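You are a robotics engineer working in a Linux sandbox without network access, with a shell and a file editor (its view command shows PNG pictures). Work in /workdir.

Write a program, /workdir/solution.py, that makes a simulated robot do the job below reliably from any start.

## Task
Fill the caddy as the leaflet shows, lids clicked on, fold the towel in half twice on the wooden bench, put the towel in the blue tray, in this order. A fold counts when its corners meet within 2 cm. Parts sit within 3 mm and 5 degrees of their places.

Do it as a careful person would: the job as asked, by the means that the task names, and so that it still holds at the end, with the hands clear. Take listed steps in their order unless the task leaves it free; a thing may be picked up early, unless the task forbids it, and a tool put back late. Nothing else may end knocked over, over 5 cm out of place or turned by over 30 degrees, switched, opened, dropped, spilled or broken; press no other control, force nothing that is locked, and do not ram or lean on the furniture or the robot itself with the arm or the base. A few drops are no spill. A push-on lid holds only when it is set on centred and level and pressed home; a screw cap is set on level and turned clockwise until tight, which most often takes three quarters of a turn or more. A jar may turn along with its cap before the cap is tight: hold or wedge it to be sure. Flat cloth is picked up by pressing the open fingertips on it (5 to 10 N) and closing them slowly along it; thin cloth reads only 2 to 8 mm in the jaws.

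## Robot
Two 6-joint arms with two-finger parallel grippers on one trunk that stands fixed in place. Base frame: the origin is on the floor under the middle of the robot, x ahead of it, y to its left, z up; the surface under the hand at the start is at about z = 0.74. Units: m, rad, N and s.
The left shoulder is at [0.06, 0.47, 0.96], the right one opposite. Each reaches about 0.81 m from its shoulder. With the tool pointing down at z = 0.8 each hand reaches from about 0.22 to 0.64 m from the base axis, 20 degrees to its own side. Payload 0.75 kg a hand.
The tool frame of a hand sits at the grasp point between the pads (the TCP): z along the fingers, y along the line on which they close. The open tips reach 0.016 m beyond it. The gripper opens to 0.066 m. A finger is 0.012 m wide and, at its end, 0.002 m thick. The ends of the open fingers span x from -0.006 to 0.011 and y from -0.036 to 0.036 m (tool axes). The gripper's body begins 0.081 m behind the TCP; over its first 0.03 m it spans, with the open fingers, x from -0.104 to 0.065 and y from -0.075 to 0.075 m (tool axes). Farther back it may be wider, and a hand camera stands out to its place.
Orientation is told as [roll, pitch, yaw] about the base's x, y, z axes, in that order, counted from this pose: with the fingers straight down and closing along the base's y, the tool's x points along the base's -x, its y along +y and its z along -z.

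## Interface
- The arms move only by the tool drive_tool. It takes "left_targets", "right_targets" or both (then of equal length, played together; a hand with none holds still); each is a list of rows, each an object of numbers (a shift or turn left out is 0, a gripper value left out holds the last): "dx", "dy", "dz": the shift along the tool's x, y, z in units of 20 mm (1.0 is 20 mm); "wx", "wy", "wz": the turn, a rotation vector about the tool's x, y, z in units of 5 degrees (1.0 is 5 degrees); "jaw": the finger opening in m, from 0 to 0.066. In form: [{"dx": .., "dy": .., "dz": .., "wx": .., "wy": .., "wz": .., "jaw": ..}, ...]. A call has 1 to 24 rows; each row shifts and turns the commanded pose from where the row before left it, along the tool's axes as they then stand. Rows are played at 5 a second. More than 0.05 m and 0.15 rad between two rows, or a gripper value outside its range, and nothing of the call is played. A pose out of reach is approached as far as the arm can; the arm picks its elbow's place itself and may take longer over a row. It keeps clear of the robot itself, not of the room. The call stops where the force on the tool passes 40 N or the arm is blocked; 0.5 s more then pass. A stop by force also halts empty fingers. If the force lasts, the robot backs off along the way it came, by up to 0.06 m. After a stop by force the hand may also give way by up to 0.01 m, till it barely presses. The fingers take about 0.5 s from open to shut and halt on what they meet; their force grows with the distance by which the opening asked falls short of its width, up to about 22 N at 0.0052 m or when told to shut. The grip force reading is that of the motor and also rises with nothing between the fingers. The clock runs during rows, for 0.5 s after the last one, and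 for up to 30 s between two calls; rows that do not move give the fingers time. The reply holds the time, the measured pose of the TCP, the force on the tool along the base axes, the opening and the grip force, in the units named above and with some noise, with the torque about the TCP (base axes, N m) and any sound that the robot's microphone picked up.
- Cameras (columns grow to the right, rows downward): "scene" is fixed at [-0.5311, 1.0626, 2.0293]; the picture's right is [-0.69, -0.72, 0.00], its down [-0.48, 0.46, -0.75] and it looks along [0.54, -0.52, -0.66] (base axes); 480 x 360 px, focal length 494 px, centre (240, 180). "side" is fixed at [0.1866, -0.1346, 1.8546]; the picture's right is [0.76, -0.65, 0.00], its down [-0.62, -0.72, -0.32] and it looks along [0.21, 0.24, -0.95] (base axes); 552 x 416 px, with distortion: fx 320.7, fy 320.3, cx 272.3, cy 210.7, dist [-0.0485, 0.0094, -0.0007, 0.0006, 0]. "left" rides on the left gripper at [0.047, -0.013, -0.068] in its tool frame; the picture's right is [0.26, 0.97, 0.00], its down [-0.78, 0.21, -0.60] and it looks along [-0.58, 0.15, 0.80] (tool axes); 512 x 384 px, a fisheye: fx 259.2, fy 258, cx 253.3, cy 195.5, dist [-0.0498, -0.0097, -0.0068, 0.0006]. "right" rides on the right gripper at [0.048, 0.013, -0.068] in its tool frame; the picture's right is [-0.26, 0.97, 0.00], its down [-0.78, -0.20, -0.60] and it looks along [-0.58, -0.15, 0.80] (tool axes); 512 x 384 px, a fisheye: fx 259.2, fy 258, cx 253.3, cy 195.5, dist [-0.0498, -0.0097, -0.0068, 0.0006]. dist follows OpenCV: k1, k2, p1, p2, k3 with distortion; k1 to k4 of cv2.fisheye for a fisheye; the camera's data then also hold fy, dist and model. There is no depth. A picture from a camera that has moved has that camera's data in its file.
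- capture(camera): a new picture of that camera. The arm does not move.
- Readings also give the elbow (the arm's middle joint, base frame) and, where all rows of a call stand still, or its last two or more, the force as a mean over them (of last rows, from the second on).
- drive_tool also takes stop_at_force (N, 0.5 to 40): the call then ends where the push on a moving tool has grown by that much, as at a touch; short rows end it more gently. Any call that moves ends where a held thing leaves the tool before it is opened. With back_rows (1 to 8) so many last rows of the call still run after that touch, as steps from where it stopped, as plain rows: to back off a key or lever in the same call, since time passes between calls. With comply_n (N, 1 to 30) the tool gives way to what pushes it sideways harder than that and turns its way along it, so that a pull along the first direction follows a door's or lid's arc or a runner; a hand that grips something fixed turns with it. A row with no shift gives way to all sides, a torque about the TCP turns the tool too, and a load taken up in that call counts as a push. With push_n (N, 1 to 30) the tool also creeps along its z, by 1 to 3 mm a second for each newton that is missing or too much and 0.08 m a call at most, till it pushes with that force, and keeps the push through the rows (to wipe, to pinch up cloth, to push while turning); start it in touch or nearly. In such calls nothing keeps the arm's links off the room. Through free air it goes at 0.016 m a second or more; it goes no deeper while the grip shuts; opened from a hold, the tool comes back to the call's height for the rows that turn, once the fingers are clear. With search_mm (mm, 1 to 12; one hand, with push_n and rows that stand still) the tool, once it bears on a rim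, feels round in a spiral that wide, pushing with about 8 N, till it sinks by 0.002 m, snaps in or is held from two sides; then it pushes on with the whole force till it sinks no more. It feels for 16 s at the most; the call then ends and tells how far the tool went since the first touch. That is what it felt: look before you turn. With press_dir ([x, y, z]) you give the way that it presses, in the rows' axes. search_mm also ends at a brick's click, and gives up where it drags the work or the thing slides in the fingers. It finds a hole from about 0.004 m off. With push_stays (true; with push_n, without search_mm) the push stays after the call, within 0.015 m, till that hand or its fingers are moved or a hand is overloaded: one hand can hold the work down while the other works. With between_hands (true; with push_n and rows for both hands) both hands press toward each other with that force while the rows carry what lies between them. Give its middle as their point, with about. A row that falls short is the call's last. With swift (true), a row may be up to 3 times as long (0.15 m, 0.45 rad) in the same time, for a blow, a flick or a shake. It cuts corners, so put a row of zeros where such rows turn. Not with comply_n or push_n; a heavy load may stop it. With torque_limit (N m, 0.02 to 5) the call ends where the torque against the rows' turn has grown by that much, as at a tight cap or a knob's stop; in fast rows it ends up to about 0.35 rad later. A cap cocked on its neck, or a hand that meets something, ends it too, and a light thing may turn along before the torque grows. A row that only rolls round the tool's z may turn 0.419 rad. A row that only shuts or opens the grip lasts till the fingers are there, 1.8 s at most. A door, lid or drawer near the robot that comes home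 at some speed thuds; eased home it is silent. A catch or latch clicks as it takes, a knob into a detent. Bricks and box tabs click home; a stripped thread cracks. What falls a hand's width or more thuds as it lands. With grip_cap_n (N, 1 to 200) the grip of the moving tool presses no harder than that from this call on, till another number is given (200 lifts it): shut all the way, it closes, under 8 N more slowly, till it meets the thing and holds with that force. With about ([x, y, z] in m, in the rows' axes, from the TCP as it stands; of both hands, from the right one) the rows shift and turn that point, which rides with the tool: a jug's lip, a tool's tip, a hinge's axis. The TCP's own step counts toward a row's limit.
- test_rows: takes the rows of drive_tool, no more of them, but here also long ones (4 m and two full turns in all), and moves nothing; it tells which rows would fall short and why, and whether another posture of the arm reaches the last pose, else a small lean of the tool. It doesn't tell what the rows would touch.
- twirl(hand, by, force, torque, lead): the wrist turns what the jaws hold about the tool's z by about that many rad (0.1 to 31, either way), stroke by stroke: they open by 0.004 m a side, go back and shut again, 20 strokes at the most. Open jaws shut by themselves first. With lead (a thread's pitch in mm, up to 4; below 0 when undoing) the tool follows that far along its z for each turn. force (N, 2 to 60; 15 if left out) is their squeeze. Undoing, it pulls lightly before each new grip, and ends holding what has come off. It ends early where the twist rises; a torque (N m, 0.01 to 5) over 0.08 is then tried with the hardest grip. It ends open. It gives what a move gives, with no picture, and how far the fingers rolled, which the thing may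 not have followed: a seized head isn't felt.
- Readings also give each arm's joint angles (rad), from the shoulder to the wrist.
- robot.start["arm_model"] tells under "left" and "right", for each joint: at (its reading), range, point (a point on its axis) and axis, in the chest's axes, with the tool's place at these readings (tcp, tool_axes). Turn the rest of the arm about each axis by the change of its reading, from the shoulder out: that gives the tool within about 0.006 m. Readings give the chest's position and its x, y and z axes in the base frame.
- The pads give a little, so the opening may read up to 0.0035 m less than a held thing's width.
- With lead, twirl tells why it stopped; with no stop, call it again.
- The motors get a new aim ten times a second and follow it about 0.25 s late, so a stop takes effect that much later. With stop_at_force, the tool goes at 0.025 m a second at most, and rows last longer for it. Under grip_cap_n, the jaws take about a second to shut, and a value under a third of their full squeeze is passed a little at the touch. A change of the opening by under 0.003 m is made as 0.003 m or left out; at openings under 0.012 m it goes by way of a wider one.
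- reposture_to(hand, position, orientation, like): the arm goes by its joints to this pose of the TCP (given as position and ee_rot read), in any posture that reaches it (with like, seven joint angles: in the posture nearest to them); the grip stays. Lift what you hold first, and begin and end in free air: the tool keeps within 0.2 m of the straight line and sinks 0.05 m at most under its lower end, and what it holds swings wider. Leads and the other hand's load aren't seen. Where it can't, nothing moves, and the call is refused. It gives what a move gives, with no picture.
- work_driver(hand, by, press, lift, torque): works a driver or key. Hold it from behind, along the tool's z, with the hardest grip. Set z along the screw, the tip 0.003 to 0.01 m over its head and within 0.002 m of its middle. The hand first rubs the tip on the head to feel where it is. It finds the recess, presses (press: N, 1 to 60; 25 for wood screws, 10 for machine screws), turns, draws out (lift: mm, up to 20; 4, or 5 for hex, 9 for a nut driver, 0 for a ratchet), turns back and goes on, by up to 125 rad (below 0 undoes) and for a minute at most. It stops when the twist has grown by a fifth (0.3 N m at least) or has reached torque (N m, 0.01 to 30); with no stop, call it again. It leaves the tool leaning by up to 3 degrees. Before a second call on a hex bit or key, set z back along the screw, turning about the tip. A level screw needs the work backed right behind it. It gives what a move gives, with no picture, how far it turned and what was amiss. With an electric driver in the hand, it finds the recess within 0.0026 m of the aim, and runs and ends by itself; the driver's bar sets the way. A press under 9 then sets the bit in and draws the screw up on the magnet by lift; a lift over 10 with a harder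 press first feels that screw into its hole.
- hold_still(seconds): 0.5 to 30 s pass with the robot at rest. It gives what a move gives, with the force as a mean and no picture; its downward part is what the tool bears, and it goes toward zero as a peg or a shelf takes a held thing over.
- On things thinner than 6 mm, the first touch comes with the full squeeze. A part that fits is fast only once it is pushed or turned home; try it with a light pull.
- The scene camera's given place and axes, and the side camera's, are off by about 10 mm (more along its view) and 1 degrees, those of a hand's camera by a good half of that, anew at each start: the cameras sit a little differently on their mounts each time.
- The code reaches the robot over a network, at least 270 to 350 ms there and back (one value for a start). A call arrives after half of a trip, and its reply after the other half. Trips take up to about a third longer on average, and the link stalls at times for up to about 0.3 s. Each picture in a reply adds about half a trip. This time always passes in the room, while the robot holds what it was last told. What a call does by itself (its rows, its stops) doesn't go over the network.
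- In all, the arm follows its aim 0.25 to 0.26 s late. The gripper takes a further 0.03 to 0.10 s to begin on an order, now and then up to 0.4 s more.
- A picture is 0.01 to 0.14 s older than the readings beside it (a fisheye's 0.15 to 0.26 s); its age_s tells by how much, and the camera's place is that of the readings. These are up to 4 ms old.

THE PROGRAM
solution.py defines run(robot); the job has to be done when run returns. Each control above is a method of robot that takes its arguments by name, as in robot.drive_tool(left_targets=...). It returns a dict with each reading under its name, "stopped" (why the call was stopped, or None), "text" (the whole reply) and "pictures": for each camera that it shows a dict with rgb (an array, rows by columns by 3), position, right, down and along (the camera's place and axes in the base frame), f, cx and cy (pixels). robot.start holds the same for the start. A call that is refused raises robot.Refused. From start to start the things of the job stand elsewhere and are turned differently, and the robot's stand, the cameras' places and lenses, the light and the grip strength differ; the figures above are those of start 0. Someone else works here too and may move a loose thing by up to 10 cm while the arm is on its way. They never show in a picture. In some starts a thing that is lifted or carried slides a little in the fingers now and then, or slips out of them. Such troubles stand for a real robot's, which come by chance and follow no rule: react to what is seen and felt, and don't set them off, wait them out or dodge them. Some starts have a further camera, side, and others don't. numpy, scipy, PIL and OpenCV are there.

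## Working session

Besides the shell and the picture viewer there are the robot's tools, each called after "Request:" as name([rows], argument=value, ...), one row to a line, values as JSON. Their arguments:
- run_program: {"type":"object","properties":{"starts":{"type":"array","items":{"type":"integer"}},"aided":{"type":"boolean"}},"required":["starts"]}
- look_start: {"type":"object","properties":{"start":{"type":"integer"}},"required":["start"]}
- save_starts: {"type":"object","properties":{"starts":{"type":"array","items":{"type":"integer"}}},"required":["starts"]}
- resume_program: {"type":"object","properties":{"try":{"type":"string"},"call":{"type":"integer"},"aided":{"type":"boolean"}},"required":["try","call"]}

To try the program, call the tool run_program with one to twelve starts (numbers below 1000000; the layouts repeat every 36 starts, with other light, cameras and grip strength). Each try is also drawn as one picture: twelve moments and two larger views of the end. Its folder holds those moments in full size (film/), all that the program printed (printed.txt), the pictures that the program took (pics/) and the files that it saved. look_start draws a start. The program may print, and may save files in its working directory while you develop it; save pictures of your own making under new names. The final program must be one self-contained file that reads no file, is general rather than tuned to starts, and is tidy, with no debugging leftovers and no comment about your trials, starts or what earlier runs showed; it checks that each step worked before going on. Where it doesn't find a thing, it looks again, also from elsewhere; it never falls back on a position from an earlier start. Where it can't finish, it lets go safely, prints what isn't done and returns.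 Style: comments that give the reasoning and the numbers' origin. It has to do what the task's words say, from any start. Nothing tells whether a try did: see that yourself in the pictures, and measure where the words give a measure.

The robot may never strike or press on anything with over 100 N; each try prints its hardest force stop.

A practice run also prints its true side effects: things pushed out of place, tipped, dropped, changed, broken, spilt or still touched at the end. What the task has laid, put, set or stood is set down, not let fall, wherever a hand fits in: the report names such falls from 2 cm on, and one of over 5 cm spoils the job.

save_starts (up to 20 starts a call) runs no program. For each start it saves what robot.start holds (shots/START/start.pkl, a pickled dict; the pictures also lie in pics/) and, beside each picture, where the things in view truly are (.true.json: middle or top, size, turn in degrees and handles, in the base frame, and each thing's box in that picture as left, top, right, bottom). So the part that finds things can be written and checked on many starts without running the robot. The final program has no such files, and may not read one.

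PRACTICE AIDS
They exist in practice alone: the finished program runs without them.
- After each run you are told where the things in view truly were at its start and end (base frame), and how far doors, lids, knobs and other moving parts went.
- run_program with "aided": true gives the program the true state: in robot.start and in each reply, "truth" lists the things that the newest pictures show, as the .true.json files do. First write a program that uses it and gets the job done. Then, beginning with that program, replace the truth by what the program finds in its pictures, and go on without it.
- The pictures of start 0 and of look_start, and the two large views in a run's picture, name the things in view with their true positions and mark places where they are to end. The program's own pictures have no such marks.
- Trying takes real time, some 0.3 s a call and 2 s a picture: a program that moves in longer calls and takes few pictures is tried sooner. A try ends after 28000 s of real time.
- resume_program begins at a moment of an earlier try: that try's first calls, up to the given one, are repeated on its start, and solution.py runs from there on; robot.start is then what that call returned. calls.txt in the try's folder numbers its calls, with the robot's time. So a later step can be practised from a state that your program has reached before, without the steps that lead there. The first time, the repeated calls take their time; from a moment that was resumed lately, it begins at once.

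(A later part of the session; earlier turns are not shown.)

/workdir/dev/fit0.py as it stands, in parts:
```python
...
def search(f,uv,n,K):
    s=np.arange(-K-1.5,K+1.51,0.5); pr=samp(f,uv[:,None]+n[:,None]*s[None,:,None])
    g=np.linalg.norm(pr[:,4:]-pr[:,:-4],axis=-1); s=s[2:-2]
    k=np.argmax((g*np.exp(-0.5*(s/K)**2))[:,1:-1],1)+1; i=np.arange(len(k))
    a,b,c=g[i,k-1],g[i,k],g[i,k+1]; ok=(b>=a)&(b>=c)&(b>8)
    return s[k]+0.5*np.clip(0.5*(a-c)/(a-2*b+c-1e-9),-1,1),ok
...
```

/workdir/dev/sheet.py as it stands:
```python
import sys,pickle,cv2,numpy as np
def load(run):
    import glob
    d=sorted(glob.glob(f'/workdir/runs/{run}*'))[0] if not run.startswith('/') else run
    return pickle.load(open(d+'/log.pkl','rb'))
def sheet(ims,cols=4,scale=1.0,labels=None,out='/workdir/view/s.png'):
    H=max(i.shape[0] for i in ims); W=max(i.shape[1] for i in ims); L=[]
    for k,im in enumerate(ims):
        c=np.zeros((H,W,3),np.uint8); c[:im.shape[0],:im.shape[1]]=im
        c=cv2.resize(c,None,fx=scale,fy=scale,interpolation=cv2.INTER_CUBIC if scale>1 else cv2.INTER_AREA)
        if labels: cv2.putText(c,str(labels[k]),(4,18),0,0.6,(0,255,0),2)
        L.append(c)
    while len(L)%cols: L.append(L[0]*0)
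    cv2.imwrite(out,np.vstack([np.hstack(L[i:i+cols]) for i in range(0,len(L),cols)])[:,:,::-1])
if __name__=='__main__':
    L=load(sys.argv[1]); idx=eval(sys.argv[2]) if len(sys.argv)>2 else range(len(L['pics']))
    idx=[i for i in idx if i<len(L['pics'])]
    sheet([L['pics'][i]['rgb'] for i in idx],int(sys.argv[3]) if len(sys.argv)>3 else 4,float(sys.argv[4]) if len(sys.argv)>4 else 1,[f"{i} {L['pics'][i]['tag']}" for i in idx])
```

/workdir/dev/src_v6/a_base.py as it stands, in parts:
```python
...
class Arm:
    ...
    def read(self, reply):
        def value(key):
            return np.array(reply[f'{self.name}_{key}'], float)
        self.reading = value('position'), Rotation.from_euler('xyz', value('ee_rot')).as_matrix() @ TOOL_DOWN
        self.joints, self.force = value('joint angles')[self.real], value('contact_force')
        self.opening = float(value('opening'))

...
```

```bash
cd /workdir && python - <<'E'
s=open('dev/sol_lf.py').read()
import re
a=s.index('    legs=[['); b=s.index('\n',a)
s=s[:a]+"    legs=[[(-.09,0,.022,.005)],[(-.10,0,.014,.005)],[(-.09,.012,.022,.005)],[(-.09,0,.014,.005)],[(-.10,0,.022,.007)],[(-.09,.006,.018,.004)]][K%6]"+s[b:]
open('dev/sol_lf.py','w').write(s)
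E
cp dev/sol_lf.py solution.py; cat dev/lf.py; cat dev/x.py
```

```text
import sys,re,glob,os,numpy as np,pickle
for d in sorted(glob.glob('/workdir/runs/*')):
    if int(d.split('/')[-1][:3])<int(sys.argv[1]) or not os.path.exists(d+'/log.pkl'): continue
    L=pickle.load(open(d+'/log.pkl','rb')); T=[t for r in [L['start']]+[e['reply'] for e in L['log']] for t in r.get('truth') or [] if 'leaflet' in t['name']]
    W=[t for r in [L['start']]+[e['reply'] for e in L['log']] for t in r.get('truth') or [] if t['name']=='towel']
    if not T: continue
    s=int(d.split('start')[-1]); m=np.linalg.norm(np.array(T[-1]['centre'])-T[0]['centre'])
    if m>0.002 or len(sys.argv)>2 and s%36==int(sys.argv[2]): print(d[-12:],s%36,T[0]['centre'],T[0]['yaw'],T[-1]['centre'],T[-1]['yaw'],'%.0f'%(m*1000),W[0]['own_corners'][1:3],{k:v for k,v in T[0].items() if k in('size','tilt')})
# experiment harness: final modules plus logging
import sys,os,glob,pickle; sys.path[:0]=['/workdir/dev']
import numpy as np
np.set_printoptions(precision=4, suppress=True, linewidth=200)
for f in sorted(glob.glob('/workdir/src/[a-z]_*.py')): exec(compile(open(f).read(),f,'exec'),globals())
def startno(): return int(os.getcwd().split('start')[-1].split('_')[0])
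class Spy:
    def __init__(s,robot):
        s.r=robot; s.start=robot.start; s.Refused=robot.Refused; s.log=[]; s.pics=[]; s.last=robot.start; s.tag=''; s.truth=robot.start.get('truth')
        sys.stdout=open('out.txt','w',buffering=1)
    def __getattr__(s,name):
        def f(**kw):
            r=getattr(s.r,name)(**kw); s.log.append(dict(name=name,kw=kw,reply={k:v for k,v in r.items() if k!='pictures'})); s.truth=r.get('truth')
            if 'left_position' in r: s.last=r
            if name=='capture':
                p=dict(r['pictures'][kw['camera']]); p.update(cam=kw['camera'],tag=s.tag,truth=r.get('truth'),reading={k:v for k,v in s.last.items() if k not in('pictures','truth','text')},call=len(s.log)); s.pics.append(p)
            if r.get('stopped'): print(f'[{len(s.log)}] STOPPED',r['stopped'])
            for l in r['text'].split('\n'):
                if 'heard' in l or 'short' in l: print(f'[{len(s.log)}]',l[:200])
            return r
        return f
    def save(s): pickle.dump(dict(start=s.start,log=s.log,pics=s.pics),open('log.pkl','wb'))
    def thing(s,name): return [t for t in s.truth or [] if t['name']==name]
def show(rig,arm,tag=''):
    print(f"[{len(rig.robot.log)}] t={rig.robot.last['t']} {tag} {arm.name[0]} p={arm.position} e={((arm.position-arm.goal[0])*1000).round(1)} eR={np.degrees(turn_of(arm.axes@arm.goal[1].T)).round(1)} F={arm.force} jaw={arm.opening}")
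def log_towel(rig,tag,cam='scene'):
    sp=rig.robot; sp.tag=tag; sp.capture(camera=cam); t=sp.thing('towel')
    if not t: print(tag,'towel not seen'); return
    t=t[0]; C=np.array(t['own_corners']); d=lambda i,j:int(1000*np.linalg.norm(C[i]-C[j]))
    print(f'[{len(sp.log)}]',tag,'corners',(C*1000).round().astype(int).tolist(),'top',t['top_z'],'open',t['lies_open'],'d01',d(0,1),'d23',d(2,3),'d03',d(0,3),'d12',d(1,2),{k:v for k,v in t.items() if k not in('name','centre','corners','own_corners','top_z','lies_open','box')} or ''); return C
def snap(rig,tag,*arms):
    C=log_towel(rig,tag)
    for a in arms: rig.look(a)
    return C
def tell(rig,tag,s,q,T=None):
    T=[t for t in (T or rig.robot.truth or []) if s.name in t['name'] and 'centre' in t]; txt=''
    if T:
        h=getattr(s,'height',0.03 if s.name=='caddy' else 0.265); c=s.world(UP*h/2); t=min(T,key=lambda t:np.linalg.norm(t['centre']-c))
        txt=f"err {((c-t['centre'])*1000).round(1)} true {t['centre']} tilt {t.get('tilt')}"+''.join(f' {k}={v}' for k,v in t.items() if k not in('name','centre','size','yaw','tilt','foot_top_z','box'))
    print(f'[{len(rig.robot.log)}] {tag} {s.name} q={q:.2f} tilt={np.degrees(s.axes[:2,2]).round(1)}',txt)
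_look=Rig.look
def _spylook(rig,arm):
    v=_look(rig,arm); P=getattr(rig.robot,'pics',None)
    if isinstance(P,list) and P: P[-1]['view']=dict(wood=v.wood,position=v.camera.position,axes=v.camera.axes,hidden=np.packbits(v.hidden),tool=(v.reading[0],v.axes))
    return v
Rig.look=_spylook
def view_of(p):
    v=View.__new__(View); d=p['view']; v.rgb=p['rgb']; v.wood=d['wood']; v.hidden=np.unpackbits(d['hidden'])[:384*512].reshape(384,512)>0
    v.camera=Camera(p,d['position'],d['axes']); v.reading=d['tool']; v.axes=d['tool'][1]
    logs=np.log(cv2.GaussianBlur(v.rgb.astype(np.float32),(0,0),0.8)+8)
    v.tint=(np.dstack([logs[...,0]-logs[...,1],logs[...,2]-logs[...,1],logs.mean(-1)])-v.wood).astype(np.float32); return v
```

Request:
run_program(starts=[1751,1787,1823,1859,1895,1931], aided=true)

```text
start 1751: the program ran to its end; ended at 71 s after 34 calls; force stops 0; side effects: none; picture: runs/079_start1751/film.png
truly, at the start (base frame, m): topping caddy middle [0.337, 0.391, 0.755], turned -115.0 degrees; syrup bottle middle [0.501, 0.315, 0.799], turned 178.0 degrees; oil bottle middle [0.544, 0.429, 0.799], turned 169.0 degrees; sugar shaker middle [0.476, 0.516, 0.772], turned -165.0 degrees; cocoa shaker middle [0.68, 0.481, 0.772], turned 81.0 degrees; bottle lid middle [0.615, 0.453, 0.757], turned 131.0 degrees; bottle lid middle [0.361, 0.568, 0.757], turned 73.0 degrees; shaker lid middle [0.422, 0.59, 0.747], turned -1.0 degrees; shaker lid middle [0.645, 0.374, 0.747], turned -52.0 degrees; towel middle [0.477, 0.062, 0.741], its own corners [[0.305, -0.166, 0.741], [0.622, -0.179, 0.741], [0.642, 0.281, 0.741], [0.327, 0.295, 0.743]], 100% lying open; wooden bench top [0.56, 0.05, 0.74], turned -90.0 degrees; blue tray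 top [0.415, -0.315, 0.745], turned -90.0 degrees; blue tray middle [0.415, -0.315, 0.755], turned -90.0 degrees
truly, at the end (base frame, m): topping caddy middle [0.337, 0.391, 0.755], turned -115.0 degrees; syrup bottle middle [0.501, 0.315, 0.799], turned 178.0 degrees; oil bottle middle [0.544, 0.429, 0.799], turned 169.0 degrees; sugar shaker middle [0.476, 0.516, 0.772], turned -165.0 degrees; cocoa shaker middle [0.68, 0.481, 0.772], turned 81.0 degrees; bottle lid middle [0.615, 0.453, 0.757], turned 131.0 degrees; bottle lid middle [0.361, 0.568, 0.757], turned 73.0 degrees; shaker lid middle [0.422, 0.59, 0.747], turned -1.0 degrees; shaker lid middle [0.645, 0.374, 0.747], turned -52.0 degrees; towel middle [0.396, 0.046, 0.742], its own corners [[0.455, -0.194, 0.741], [0.471, -0.186, 0.741], [0.471, 0.267, 0.743], [0.472, 0.267, 0.741]], 53% lying open; wooden bench top [0.56, 0.05, 0.74], turned -90.0 degrees; blue tray top [0.415, -0.315, 0.745], turned -90.0 degrees; blue tray middle [0.415, -0.315, 0.755], turned -90.0 degrees; topping set leaflet middle [0.729, 0.042, 0.873], turned -73.0 degrees

start 1787: the program ran to its end; ended at 71 s after 34 calls; force stops 0; side effects: none; picture: runs/079_start1787/film.png
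truly, at the start (base frame, m): topping caddy middle [0.337, 0.391, 0.755], turned -115.0 degrees; syrup bottle middle [0.501, 0.315, 0.799], turned 178.0 degrees; oil bottle middle [0.544, 0.429, 0.799], turned 169.0 degrees; sugar shaker middle [0.476, 0.516, 0.772], turned -165.0 degrees; cocoa shaker middle [0.68, 0.481, 0.772], turned 81.0 degrees; bottle lid middle [0.615, 0.453, 0.757], turned 131.0 degrees; bottle lid middle [0.361, 0.568, 0.757], turned 73.0 degrees; shaker lid middle [0.422, 0.59, 0.747], turned -1.0 degrees; shaker lid middle [0.645, 0.374, 0.747], turned -52.0 degrees; towel middle [0.477, 0.062, 0.741], its own corners [[0.305, -0.166, 0.741], [0.622, -0.179, 0.741], [0.642, 0.281, 0.741], [0.327, 0.295, 0.743]], 100% lying open; wooden bench top [0.56, 0.05, 0.74], turned -90.0 degrees; blue tray top [0.415, -0.315, 0.745], turned -90.0 degrees; blue tray middle [0.415, -0.315, 0.755], turned -90.0 degrees
truly, at the end (base frame, m): topping caddy middle [0.337, 0.391, 0.755], turned -115.0 degrees; syrup bottle middle [0.501, 0.315, 0.799], turned 178.0 degrees; oil bottle middle [0.544, 0.429, 0.799], turned 169.0 degrees; sugar shaker middle [0.476, 0.516, 0.772], turned -165.0 degrees; cocoa shaker middle [0.68, 0.481, 0.772], turned 81.0 degrees; bottle lid middle [0.615, 0.453, 0.757], turned 131.0 degrees; bottle lid middle [0.361, 0.568, 0.757], turned 73.0 degrees; shaker lid middle [0.422, 0.59, 0.747], turned -1.0 degrees; shaker lid middle [0.645, 0.374, 0.747], turned -52.0 degrees; towel middle [0.397, 0.045, 0.742], its own corners [[0.454, -0.196, 0.741], [0.471, -0.187, 0.741], [0.473, 0.266, 0.743], [0.474, 0.265, 0.741]], 53% lying open; wooden bench top [0.56, 0.05, 0.74], turned -90.0 degrees; blue tray top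 [0.415, -0.315, 0.745], turned -90.0 degrees; blue tray middle [0.415, -0.315, 0.755], turned -90.0 degrees; topping set leaflet middle [0.733, 0.042, 0.873], turned -73.0 degrees

start 1823: the program ran to its end; ended at 76 s after 34 calls; force stops 0; side effects: none; picture: runs/079_start1823/film.png
truly, at the start (base frame, m): topping caddy middle [0.336, 0.391, 0.755], turned -115.0 degrees; syrup bottle middle [0.501, 0.315, 0.799], turned 178.0 degrees; oil bottle middle [0.544, 0.429, 0.799], turned 169.0 degrees; sugar shaker middle [0.475, 0.516, 0.772], turned -165.0 degrees; cocoa shaker middle [0.68, 0.481, 0.772], turned 81.0 degrees; bottle lid middle [0.615, 0.454, 0.757], turned 131.0 degrees; bottle lid middle [0.36, 0.568, 0.757], turned 73.0 degrees; shaker lid middle [0.422, 0.59, 0.747], turned -1.0 degrees; shaker lid middle [0.644, 0.375, 0.747], turned -52.0 degrees; towel middle [0.477, 0.063, 0.741], its own corners [[0.305, -0.166, 0.741], [0.622, -0.179, 0.741], [0.642, 0.281, 0.741], [0.326, 0.295, 0.743]], 100% lying open; wooden bench top [0.56, 0.05, 0.74], turned -90.0 degrees; blue tray top [0.415, -0.315, 0.745], turned -90.0 degrees; blue tray middle [0.415, -0.315, 0.755], turned -90.0 degrees
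truly, at the end (base frame, m): topping caddy middle [0.336, 0.391, 0.755], turned -115.0 degrees; syrup bottle middle [0.501, 0.315, 0.799], turned 178.0 degrees; oil bottle middle [0.544, 0.429, 0.799], turned 169.0 degrees; sugar shaker middle [0.475, 0.516, 0.772], turned -165.0 degrees; cocoa shaker middle [0.68, 0.481, 0.772], turned 81.0 degrees; bottle lid middle [0.615, 0.454, 0.757], turned 131.0 degrees; bottle lid middle [0.36, 0.568, 0.757], turned 73.0 degrees; shaker lid middle [0.422, 0.59, 0.747], turned -1.0 degrees; shaker lid middle [0.644, 0.375, 0.747], turned -52.0 degrees; towel middle [0.396, 0.048, 0.742], its own corners [[0.458, -0.192, 0.741], [0.473, -0.183, 0.741], [0.469, 0.27, 0.743], [0.468, 0.269, 0.741]], 53% lying open; wooden bench top [0.56, 0.05, 0.74], turned -90.0 degrees; blue tray top [0.415, -0.315, 0.745], turned -90.0 degrees; blue tray middle [0.415, -0.315, 0.755], turned -90.0 degrees; topping set leaflet middle [0.731, 0.043, 0.873], turned -73.0 degrees

start 1859: the program ran to its end; ended at 69 s after 34 calls; force stops 0; side effects: none; picture: runs/079_start1859/film.png
truly, at the start (base frame, m): topping caddy middle [0.337, 0.391, 0.755], turned -115.0 degrees; syrup bottle middle [0.501, 0.315, 0.799], turned 178.0 degrees; oil bottle middle [0.544, 0.429, 0.799], turned 169.0 degrees; sugar shaker middle [0.476, 0.516, 0.772], turned -165.0 degrees; cocoa shaker middle [0.68, 0.481, 0.772], turned 81.0 degrees; bottle lid middle [0.615, 0.453, 0.757], turned 131.0 degrees; bottle lid middle [0.361, 0.568, 0.757], turned 73.0 degrees; shaker lid middle [0.422, 0.59, 0.747], turned -1.0 degrees; shaker lid middle [0.645, 0.374, 0.747], turned -52.0 degrees; towel middle [0.477, 0.062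, 0.741], its own corners [[0.305, -0.166, 0.741], [0.622, -0.179, 0.741], [0.642, 0.281, 0.741], [0.327, 0.295, 0.743]], 100% lying open; wooden bench top [0.56, 0.05, 0.74], turned -90.0 degrees; blue tray top [0.415, -0.315, 0.745], turned -90.0 degrees; blue tray middle [0.415, -0.315, 0.755], turned -90.0 degrees
truly, at the end (base frame, m): topping caddy middle [0.337, 0.391, 0.755], turned -115.0 degrees; syrup bottle middle [0.501, 0.315, 0.799], turned 178.0 degrees; oil bottle middle [0.544, 0.429, 0.799], turned 169.0 degrees; sugar shaker middle [0.476, 0.516, 0.772], turned -165.0 degrees; cocoa shaker middle [0.68, 0.481, 0.772], turned 81.0 degrees; bottle lid middle [0.615, 0.453, 0.757], turned 131.0 degrees; bottle lid middle [0.361, 0.568, 0.757], turned 73.0 degrees; shaker lid middle [0.422, 0.59, 0.747], turned -1.0 degrees; shaker lid middle [0.645, 0.374, 0.747], turned -52.0 degrees; towel middle [0.399, 0.044, 0.742], its own corners [[0.455, -0.197, 0.741], [0.473, -0.189, 0.741], [0.476, 0.266, 0.742], [0.477, 0.264, 0.741]], 53% lying open; wooden bench top [0.56, 0.05, 0.74], turned -90.0 degrees; blue tray top [0.415, -0.315, 0.745], turned -90.0 degrees; blue tray middle [0.415, -0.315, 0.755], turned -90.0 degrees; topping set leaflet middle [0.733, 0.041, 0.873], turned -74.0 degrees

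start 1895: the program ran to its end; ended at 71 s after 34 calls; force stops 0; side effects: none; picture: runs/079_start1895/film.png
truly, at the start (base frame, m): topping caddy middle [0.337, 0.391, 0.755], turned -115.0 degrees; syrup bottle middle [0.501, 0.315, 0.799], turned 178.0 degrees; oil bottle middle [0.544, 0.429, 0.799], turned 169.0 degrees; sugar shaker middle [0.476, 0.516, 0.772], turned -165.0 degrees; cocoa shaker middle [0.68, 0.481, 0.772], turned 81.0 degrees; bottle lid middle [0.615, 0.453, 0.757], turned 131.0 degrees; bottle lid middle [0.361, 0.568, 0.757], turned 73.0 degrees; shaker lid middle [0.422, 0.59, 0.747], turned -1.0 degrees; shaker lid middle [0.645, 0.374, 0.747], turned -52.0 degrees; towel middle [0.477, 0.062, 0.741], its own corners [[0.305, -0.166, 0.741], [0.622, -0.179, 0.741], [0.642, 0.281, 0.741], [0.327, 0.295, 0.743]], 100% lying open; wooden bench top [0.56, 0.05, 0.74], turned -90.0 degrees; blue tray top [0.415, -0.315, 0.745], turned -90.0 degrees; blue tray middle [0.415, -0.315, 0.755], turned -90.0 degrees
truly, at the end (base frame, m): topping caddy middle [0.337, 0.391, 0.755], turned -115.0 degrees; syrup bottle middle [0.501, 0.315, 0.799], turned 178.0 degrees; oil bottle middle [0.544, 0.429, 0.799], turned 169.0 degrees; sugar shaker middle [0.476, 0.516, 0.772], turned -165.0 degrees; cocoa shaker middle [0.68, 0.481, 0.772], turned 81.0 degrees; bottle lid middle [0.615, 0.453, 0.757], turned 131.0 degrees; bottle lid middle [0.361, 0.568, 0.757], turned 73.0 degrees; shaker lid middle [0.422, 0.59, 0.747], turned -1.0 degrees; shaker lid middle [0.645, 0.374, 0.747], turned -52.0 degrees; towel middle [0.394, 0.047, 0.742], its own corners [[0.451, -0.193, 0.741], [0.468, -0.186, 0.741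], [0.472, 0.267, 0.743], [0.47, 0.267, 0.741]], 53% lying open; wooden bench top [0.56, 0.05, 0.74], turned -90.0 degrees; blue tray top [0.415, -0.315, 0.745], turned -90.0 degrees; blue tray middle [0.415, -0.315, 0.755], turned -90.0 degrees; topping set leaflet middle [0.732, 0.041, 0.873], turned -73.0 degrees

start 1931: the program ran to its end; ended at 72 s after 35 calls; force stops 0; side effects: none; picture: runs/079_start1931/film.png
truly, at the start (base frame, m): topping caddy middle [0.336, 0.391, 0.755], turned -115.0 degrees; syrup bottle middle [0.501, 0.315, 0.799], turned 178.0 degrees; oil bottle middle [0.544, 0.429, 0.799], turned 169.0 degrees; sugar shaker middle [0.475, 0.516, 0.772], turned -165.0 degrees; cocoa shaker middle [0.68, 0.481, 0.772], turned 81.0 degrees; bottle lid middle [0.615, 0.454, 0.757], turned 131.0 degrees; bottle lid middle [0.36, 0.568, 0.757], turned 73.0 degrees; shaker lid middle [0.422, 0.59, 0.747], turned -1.0 degrees; shaker lid middle [0.644, 0.375, 0.747], turned -52.0 degrees; towel middle [0.477, 0.063, 0.741], its own corners [[0.305, -0.166, 0.741], [0.622, -0.179, 0.741], [0.642, 0.281, 0.741], [0.326, 0.295, 0.743]], 100% lying open; wooden bench top [0.56, 0.05, 0.74], turned -90.0 degrees; blue tray top [0.415, -0.315, 0.745], turned -90.0 degrees; blue tray middle [0.415, -0.315, 0.755], turned -90.0 degrees
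truly, at the end (base frame, m): topping caddy middle [0.336, 0.391, 0.755], turned -115.0 degrees; syrup bottle middle [0.501, 0.315, 0.799], turned 178.0 degrees; oil bottle middle [0.544, 0.429, 0.799], turned 169.0 degrees; sugar shaker middle [0.475, 0.516, 0.772], turned -165.0 degrees; cocoa shaker middle [0.68, 0.481, 0.772], turned 81.0 degrees; bottle lid middle [0.615, 0.454, 0.757], turned 131.0 degrees; bottle lid middle [0.36, 0.568, 0.757], turned 73.0 degrees; shaker lid middle [0.422, 0.59, 0.747], turned -1.0 degrees; shaker lid middle [0.644, 0.375, 0.747], turned -52.0 degrees; towel middle [0.396, 0.049, 0.742], its own corners [[0.456, -0.192, 0.742], [0.468, -0.183, 0.741], [0.47, 0.269, 0.743], [0.472, 0.27, 0.741]], 53% lying open; wooden bench top [0.56, 0.05, 0.74], turned -90.0 degrees; blue tray top [0.415, -0.315, 0.745], turned -90.0 degrees; blue tray middle [0.415, -0.315, 0.755], turned -90.0 degrees; topping set leaflet middle [0.731, 0.044, 0.873], turned -73.0 degrees
```

```bash
cd /workdir; for d in runs/079*; do echo $d; grep -E 'VAR|LF|STOP' $d/out.txt; done
```

```text
runs/079_start1751
VAR 0 [(-0.09, 0, 0.022, 0.005)]
LF pinched ([0.755, 0.037, 0.873], -78.0)
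LF leg ([0.729, 0.042, 0.873], -73.0)
LF end ([0.729, 0.042, 0.873], -73.0)
runs/079_start1787
VAR 1 [(-0.1, 0, 0.014, 0.005)]
LF pinched ([0.755, 0.037, 0.873], -78.0)
LF leg ([0.733, 0.042, 0.873], -73.0)
LF end ([0.733, 0.042, 0.873], -73.0)
runs/079_start1823
VAR 2 [(-0.09, 0.012, 0.022, 0.005)]
LF pinched ([0.754, 0.037, 0.873], -78.0)
LF leg ([0.731, 0.043, 0.873], -73.0)
LF end ([0.731, 0.043, 0.873], -73.0)
runs/079_start1859
VAR 3 [(-0.09, 0, 0.014, 0.005)]
LF pinched ([0.754, 0.037, 0.873], -78.0)
LF leg ([0.733, 0.041, 0.873], -74.0)
LF end ([0.733, 0.041, 0.873], -74.0)
runs/079_start1895
VAR 4 [(-0.1, 0, 0.022, 0.007)]
LF pinched ([0.755, 0.037, 0.873], -78.0)
LF leg ([0.732, 0.041, 0.873], -73.0)
LF end ([0.732, 0.041, 0.873], -73.0)
runs/079_start1931
VAR 5 [(-0.09, 0.006, 0.018, 0.004)]
LF pinched ([0.754, 0.037, 0.873], -78.0)
LF leg ([0.731, 0.044, 0.873], -73.0)
LF end ([0.731, 0.044, 0.873], -73.0)
```

```bash
cd /workdir && for d in runs/*; do s=${d##*start}; s=${s%%_*}; if [ $((s%36)) = 23 ] && [ -f $d/out.txt ]; then echo $d $(grep -m1 -E '\] fold 1' $d/out.txt | cut -c1-170); fi; done; cat src/e_clothsee.py
```

```text
runs/019_start59 [33] fold 1 corners [[446, -185, 742], [456, -172, 742], [458, 278, 743], [463, 275, 741]] top 0.757 open 0.51 d01 16 d23 6 d03 460 d12 450
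runs/021_start23 [33] fold 1 corners [[442, -181, 742], [454, -173, 741], [454, 279, 743], [455, 280, 741]] top 0.758 open 0.53 d01 14 d23 2 d03 461 d12 452
runs/040_start59 [32] fold 1 corners [[440, -187, 741], [449, -183, 741], [458, 271, 743], [459, 271, 741]] top 0.764 open 0.51 d01 9 d23 2 d03 458 d12 454
runs/046_start95 [32] fold 1 corners [[424, -198, 742], [432, -187, 742], [440, 267, 742], [441, 262, 741]] top 0.756 open 0.51 d01 13 d23 5 d03 460 d12 454
runs/053_start131 [26] fold 1 corners [[453, -197, 742], [465, -178, 741], [473, 269, 742], [474, 264, 741]] top 0.782 open 0.49 d01 22 d23 5 d03 461 d12 447
runs/064_start167 [28] fold 1 corners [[454, -193, 741], [467, -176, 741], [465, 273, 743], [469, 269, 741]] top 0.772 open 0.51 d01 21 d23 5 d03 462 d12 449
runs/073_start203 [28] fold 1 corners [[446, -195, 741], [458, -187, 741], [458, 270, 742], [461, 267, 741]] top 0.772 open 0.51 d01 14 d23 4 d03 462 d12 457
runs/076_start239 [28] fold 1 corners [[448, -197, 742], [462, -179, 741], [466, 269, 742], [468, 263, 741]] top 0.774 open 0.49 d01 22 d23 6 d03 460 d12 448
runs/077_start1031 [33] fold 1 corners [[453, -196, 741], [469, -186, 741], [473, 264, 743], [474, 265, 741]] top 0.775 open 0.49 d01 18 d23 2 d03 461 d12 450
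runs/077_start1067 [31] fold 1 corners [[459, -193, 742], [472, -177, 741], [466, 271, 743], [472, 268, 741]] top 0.774 open 0.48 d01 20 d23 6 d03 461 d12 448
runs/077_start1103 [31] fold 1 corners [[459, -199, 741], [474, -183, 741], [477, 270, 743], [482, 262, 741]] top 0.774 open 0.51 d01 21 d23 9 d03 461 d12 453
runs/077_start1139 [31] fold 1 corners [[455, -195, 741], [472, -186, 741], [474, 269, 742], [476, 266, 741]] top 0.772 open 0.51 d01 19 d23 3 d03 461 d12 455
runs/077_start887 [31] fold 1 corners [[456, -192, 741], [472, -184, 741], [469, 269, 743], [471, 269, 741]] top 0.775 open 0.5 d01 17 d23 2 d03 461 d12 453
runs/077_start923 [31] fold 1 corners [[453, -196, 741], [469, -188, 741], [469, 266, 743], [471, 265, 741]] top 0.774 open 0.49 d01 17 d23 3 d03 461 d12 454
runs/077_start959 [35] fold 1 corners [[449, -199, 742], [468, -191, 741], [475, 263, 743], [477, 262, 741]] top 0.774 open 0.51 d01 20 d23 3 d03 461 d12 454
runs/077_start995 [33] fold 1 corners [[455, -192, 742], [471, -179, 741], [470, 273, 743], [473, 269, 741]] top 0.773 open 0.49 d01 20 d23 5 d03 461 d12 452
runs/078_start1319 [31] fold 1 corners [[455, -193, 742], [469, -186, 741], [472, 269, 743], [471, 268, 741]] top 0.773 open 0.51 d01 15 d23 2 d03 461 d12 455
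runs/078_start1355 [32] fold 1 corners [[459, -191, 741], [474, -184, 741], [469, 273, 743], [472, 270, 741]] top 0.771 open 0.5 d01 16 d23 4 d03 461 d12 457
runs/078_start1391 [31] fold 1 corners [[454, -193, 741], [465, -187, 741], [471, 268, 743], [471, 267, 741]] top 0.774 open 0.5 d01 12 d23 2 d03 460 d12 455
runs/078_start1427 [32] fold 1 corners [[459, -197, 742], [472, -190, 741], [475, 265, 743], [477, 264, 741]] top 0.772 open 0.51 d01 14 d23 3 d03 461 d12 455
runs/078_start1463 [32] fold 1 corners [[456, -193, 742], [473, -184, 741], [466, 273, 744], [466, 268, 741]] top 0.775 open 0.52 d01 19 d23 5 d03 461 d12 457
runs/078_start1499 [32] fold 1 corners [[456, -189, 742], [474, -179, 741], [413, 252, 741], [400, 248, 743]] top 0.772 open 0.49 d01 20 d23 13 d03 440 d12 435
runs/079_start1751 [31] fold 1 corners [[455, -195, 741], [471, -187, 741], [471, 267, 743], [472, 267, 741]] top 0.773 open 0.5 d01 17 d23 2 d03 462 d12 454
runs/079_start1787 [31] fold 1 corners [[455, -196, 741], [472, -187, 741], [473, 266, 743], [474, 265, 741]] top 0.773 open 0.5 d01 19 d23 2 d03 461 d12 453
runs/079_start1823 [31] fold 1 corners [[459, -192, 741], [474, -183, 741], [469, 270, 743], [468, 269, 741]] top 0.772 open 0.51 d01 17 d23 2 d03 461 d12 453
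runs/079_start1859 [31] fold 1 corners [[456, -197, 741], [473, -189, 741], [476, 266, 742], [477, 265, 741]] top 0.773 open 0.52 d01 18 d23 1 d03 462 d12 455
runs/079_start1895 [31] fold 1 corners [[452, -193, 741], [469, -187, 741], [472, 267, 743], [471, 268, 741]] top 0.775 open 0.5 d01 18 d23 2 d03 461 d12 454
runs/079_start1931 [32] fold 1 corners [[456, -192, 742], [469, -184, 741], [470, 269, 743], [472, 270, 741]] top 0.775 open 0.51 d01 15 d23 3 d03 462 d12 453


# ---------------------------------------------------------------- seeing the towel and the tray

TOWEL = np.array([0.32, 0.46])      # spread out, along x and y
TRAY = np.array([0.286, 0.216])     # outside of its rim
TRAY_RIM, TRAY_FLOOR = 0.77, 0.745


class Patch:
    """A level rectangle: its middle, the bearing of its first side, and its size."""

    def __init__(self, middle, bearing, size):
        self.middle, self.bearing, self.size = middle, bearing, np.array(size)
        self.ways = np.array([along(bearing), along(bearing + 90 * DEG)])

    def grid(self, step):
        first, second = (np.arange(-round(side / step / 2), round(side / step / 2) + 1) * step for side in self.size)
        return self.middle + first[:, None, None] * self.ways[0] + second[:, None] * self.ways[1]

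    def holds(self, points, margin):
        return (np.abs((points - self.middle) @ self.ways.T) < self.size / 2 + margin).all(-1)


def tray_evidence(view):
    """1 where the view shows the tray's blue, -1 elsewhere. Overexposed, it still has 0.7 and the towel 0.5 at most."""
    red, blue, _ = np.moveaxis(view.tint, -1, 0)
    return np.where((blue - red > 0.68) & (blue > 0.48), 1.0, -1.0)


def cloth_evidence(view):
    """1 where the view shows cloth, whose white and red are both bluer than wood; -1 on wood or the tray."""
    red, blue, light = np.moveaxis(view.tint, -1, 0)
    telling = (light > -1.1) | ((light > -2.0) & (blue < -0.25))    # wood in deep shadow is all the yellower
    evidence = np.where(telling, np.clip((blue - 0.17) / 0.1, -1, 1), 0)
    return np.where(tray_evidence(view) > 0, -1, evidence)


def tray_or_cloth_evidence(view):
    return np.maximum(tray_evidence(view), cloth_evidence(view))


def find_patch(views, evidence, guess, slack, swing):
    """The rectangle near the guess that is best filled with the evidence and best framed by its lack."""
    step, frame = 0.003, 5
    images = [evidence(view) for view in views]
    inner = tuple(np.round(guess.size[::-1] / step).astype(int) // 2 * 2 + 1)
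    outer = tuple(side + 2 * frame for side in inner)
    best = None
    for bearing in guess.bearing + np.arange(-swing, swing + 1e-6, 1.5 * DEG):
        points = Patch(guess.middle, bearing, guess.size + 2 * (slack + frame * step)).grid(step)
        votes = np.clip(sum(view.at(points, image) for view, image in zip(views, images)), -1, 1)
        inside, whole = (cv2.boxFilter(votes, -1, box, normalize=False, borderType=cv2.BORDER_CONSTANT)
                         for box in (inner, outer))
        filled = inside / np.prod(inner)
        score = filled - 0.5 * (whole - inside) / (np.prod(outer) - np.prod(inner))
        cell = np.unravel_index(np.argmax(score), score.shape)
        if best is None or score[cell] > best[0]:
            best = score[cell], filled[cell], Patch(points[cell], bearing, guess.size)
    return best[2] if best[1] > 0.45 else None


def cloth_end(view, point, way, expected, slack=0.035):
    """How far the cloth reaches from the point along that way; None unless its edge shows against the ground."""
    reach = np.arange(expected - slack, expected + slack, 0.001)
    points = point + reach[:, None, None] * way + np.linspace(-0.012, 0.012, 9)[:, None] * np.cross(UP, way)
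    profile = view.at(points, cloth_evidence(view)).mean(1)
    drop = np.convolve(profile, np.repeat([-1, 1], 8) / 16, 'valid')     # over 8 mm on either side
    if drop.max() < 0.6:
        return None
    return reach[np.argmax(drop) + 8] - 0.0005


def halfway(view, point, way, length):
    """The point moved along that way to halfway between the cloth's two edges; None if neither shows."""
    ahead, behind = (cloth_end(view, point, sign * way, length / 2) for sign in (1, -1))
    shifts = [sign * (end - length / 2) for sign, end in ((1, ahead), (-1, behind)) if end is not None]
    return point + way * np.mean(shifts) if shifts else None


def same_spot(far_view, point, near_view):
    """Where the near view shows the bit of cloth that the far view shows at this point, by its checks.

    The checks repeat every 40 mm, so the search stays within 16 mm.
    """
    span, size = 16, 0.11
    pattern = []
    for view, side in ((far_view, size), (near_view, size + span / 500)):
        points = Patch(point, 0.0, (side, side)).grid(0.001)
        cloth = view.at(points, cloth_evidence(view)) > 0.5
        if cloth.mean() < 0.15:
            return None
        red = np.minimum(view.at(points, view.tint[..., 0]), 0.35)
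        pattern.append(np.where(cloth, red - red[cloth].mean(), 0).astype(np.float32))
    match = cv2.matchTemplate(pattern[1], pattern[0], cv2.TM_CCORR_NORMED)
    cell = np.array(np.unravel_index(np.argmax(match), match.shape))
    same_spot.debug = match.max(), cell - span  #D
    if match.max() < 0.25 or np.abs(cell - span).max() == span:
        return None
    return point + np.r_[cell - span, 0] / 1000


def cloth_corner(view, guess, bearing, slack, covered=None):
    """The cloth's corner near the guess that points between this bearing and its left; None if none shows.

    Cloth within the patch covered doesn't count, as it may belong to a layer below.
    """
    inner, outer = 22, 10   # mm of cloth within the corner and of wood round it
    points = Patch(at_height(guess, BENCH_Z + 0.002), bearing, [2 * (slack + inner / 1000)] * 2).grid(0.001)
    votes = view.at(points, cloth_evidence(view))
    if covered is not None:
        votes = np.where(covered.holds(points, 0.004), np.minimum(votes, 0), votes)
    beyond = np.mgrid[-inner:inner + 1, -inner:inner + 1].max(0)
    inside, ring = beyond <= 0, (beyond > 0) & (beyond <= outer)
    kernel = (inside / inside.sum() - ring / ring.sum()) / 2
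    score = cv2.matchTemplate(votes.astype(np.float32), kernel.astype(np.float32), cv2.TM_CCORR)
    row, column = np.unravel_index(np.argmax(score), score.shape)
    cloth_corner.q = score.max()  #D
    return points[row + inner, column + inner] if score.max() > 0.6 else None     # a straight edge scores 0.55


def lies_in(view, tray):
    """Whether the view shows a folded towel's worth of cloth in the tray, and next to none round it."""
    points = Patch(tray.middle, tray.bearing, tray.size + 0.08).grid(0.002)
    cloth = view.at(points, cloth_evidence(view)) > 0.5
    inside = tray.holds(points, 0.012)      # what stands up against a wall shows beyond it
    print('in tray',cloth[inside].sum()*0.002**2/(TOWEL.prod()/4),cloth[~inside].sum()/cloth[inside].sum())  #D
    return cloth[inside].sum() * 0.002 ** 2 > 0.6 * TOWEL.prod() / 4 and cloth[~inside].sum() < 0.1 * cloth[inside].sum()
```

```bash
cd /workdir && for d in runs/07[3-6]*; do s=${d##*start}; s=${s%%_*}; echo $((s%36)) ${d#runs/} $(grep -m1 -E '\] fold 1' $d/out.txt | python -c "
import sys,re,numpy as np
l=sys.stdin.read()
if l:
  C=np.array(eval(re.search(r'corners (\[\[.*?\]\])',l).group(1))); print((C[0]-C[1])[:2],(C[3]-C[2])[:2], l[l.index('d01'):].strip()[:32])"); done | sort -n; cat dev/fake.py; cat dev/lv.py
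```

```text
0 074_start216 [-12 -7] [ 0 -6] d01 13 d23 6 d03 461 d12 460
1 074_start217 [-13 -5] [-2 -5] d01 13 d23 5 d03 462 d12 462
2 074_start218 [-12 -7] [-1 -7] d01 13 d23 7 d03 460 d12 460
3 074_start219 [-13 -6] [-2 -6] d01 14 d23 6 d03 461 d12 461
4 074_start220
5 074_start221 [-22 -10] [-3 -9] d01 24 d23 9 d03 461 d12 460
6 074_start222 [-11 -6] [-1 -6] d01 12 d23 6 d03 461 d12 461
7 075_start223 [-10 -5] [-8 -4] d01 11 d23 9 d03 462 d12 461
8 075_start224 [-9 -5] [-1 -6] d01 10 d23 6 d03 461 d12 462
9 075_start225 [-12 -6] [-3 -5] d01 13 d23 5 d03 461 d12 460
10 075_start226 [-11 -5] [-2 -7] d01 12 d23 7 d03 460 d12 462
11 075_start227 [-20 -10] [ 1 -11] d01 22 d23 11 d03 460 d12 460
12 075_start228 [-14 -6] [-2 -6] d01 15 d23 6 d03 461 d12 461
13 075_start229 [-11 -6] [-3 -6] d01 12 d23 6 d03 462 d12 462
14 075_start230 [-14 -6] [ 1 -6] d01 15 d23 6 d03 462 d12 462
15 075_start231 [-10 -7] [-2 -9] d01 12 d23 9 d03 459 d12 461
16 075_start232 [-22 -10] [ 1 -10] d01 24 d23 10 d03 461 d12 461
17 075_start233 [-11 -7] [ 2 -7] d01 13 d23 7 d03 461 d12 461
18 075_start234 [-13 -6] [ 0 -6] d01 14 d23 6 d03 461 d12 461
19 073_start199 [-13 -7] [-3 -6] d01 14 d23 7 d03 462 d12 461
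19 076_start235 [-12 -6] [-7 -5] d01 13 d23 8 d03 462 d12 461
20 073_start200 [-11 -6] [-1 -6] d01 12 d23 6 d03 461 d12 461
20 076_start236 [-10 -5] [-1 -6] d01 11 d23 6 d03 461 d12 462
21 073_start201 [-14 -7] [-2 -7] d01 15 d23 7 d03 461 d12 461
21 076_start237 [-13 -6] [-1 -6] d01 14 d23 6 d03 461 d12 461
22 073_start202 [-12 -5] [-7 -3] d01 13 d23 7 d03 462 d12 460
22 076_start238 [-12 -5] [-3 -5] d01 13 d23 6 d03 462 d12 462
23 073_start203 [-12 -8] [ 3 -3] d01 14 d23 4 d03 462 d12 457
23 076_start239 [-14 -18] [ 2 -6] d01 22 d23 6 d03 460 d12 448
24 073_start204 [-12 -6] [ 0 -7] d01 13 d23 7 d03 461 d12 462
24 076_start240 [-13 -7] [-1 -7] d01 14 d23 7 d03 461 d12 461
25 073_start205 [-13 -1] [-24 -2] d01 13 d23 24 d03 460 d12 461
25 076_start241 [-12 -5] [-3 -6] d01 13 d23 7 d03 461 d12 462
26 073_start206 [-12 -5] [-1 -5] d01 13 d23 5 d03 461 d12 461
26 076_start242 [-37 0] [-2 -7] d01 37 d23 7 d03 456 d12 461
27 073_start207 [-17 -6] [-3 -7] d01 18 d23 7 d03 460 d12 461
27 076_start243 [-17 -7] [-1 -8] d01 18 d23 8 d03 461 d12 462
28 073_start208 [-13 -6] [ 1 -7] d01 14 d23 7 d03 461 d12 462
28 076_start244 [-14 -6] [-1 -7] d01 15 d23 7 d03 461 d12 462
29 073_start209 [-13 -8] [ 1 -9] d01 15 d23 9 d03 460 d12 461
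29 076_start245 [-13 -7] [ 0 -7] d01 14 d23 7 d03 461 d12 461
30 073_start210 [-10 -5] [-2 -6] d01 11 d23 6 d03 461 d12 462
30 076_start246 [-12 -5] [ 1 -6] d01 13 d23 6 d03 461 d12 462
31 074_start211 [-10 -5] [-9 -4] d01 11 d23 10 d03 461 d12 460
32 074_start212 [-22 -9] [ 1 -9] d01 23 d23 9 d03 461 d12 461
33 074_start213 [-15 -8] [-1 -7] d01 17 d23 7 d03 460 d12 459
34 074_start214 [-11 -6] [ 1 -6] d01 12 d23 6 d03 462 d12 462
35 074_start215 [-13 -6] [-1 -7] d01 14 d23 7 d03 461 d12 462
# replays a logged try into the current code: python dev/fake.py RUN
import pickle,sys,os,numpy as np
class Fake:
    class Refused(Exception): pass
    def __init__(s,run):
        s.L=pickle.load(open(f'/workdir/runs/{run}/log.pkl','rb')); s.start=s.L['start']; s.n=0; s.pics={p['call']:p for p in s.L['pics']}
    def __getattr__(s,name):
        def f(**kw):
            if s.n>=len(s.L['log']): s.last=(name,kw); raise EOFError('end of log')
            c=s.L['log'][s.n]; s.n+=1
            assert c['name']==name,(s.n,c['name'],name)
            r=dict(c['reply'])
            if s.n in s.pics: r['pictures']={kw['camera']:s.pics[s.n]}
            return r
        return f
import sys,numpy as np,cv2
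exec(open('/workdir/dev/x.py').read())
from sheet import load,sheet
ims=[];lab=[]
for run in sys.argv[1:]:
    L=load(run); P=[p for p in L['pics'] if p['cam']=='left' and p['tag'] in('p4','p5')][:2]
    for p in P:
        v=view_of(p); im=p['rgb'].copy(); t=[t for t in p['truth'] if t['name']=='towel']
        if t:
            for c,col in zip(t[0]['own_corners'],[(255,0,0),(0,255,0),(0,0,255),(0,255,255)]):
                u=v.camera.project(np.array([c]))[0]; cv2.circle(im,tuple(int(x) for x in u[:2]),2,col,-1)
        ims.append(im); lab.append(run[-3:]+' '+p['tag'])
sheet(ims,2,1.4,lab)
```

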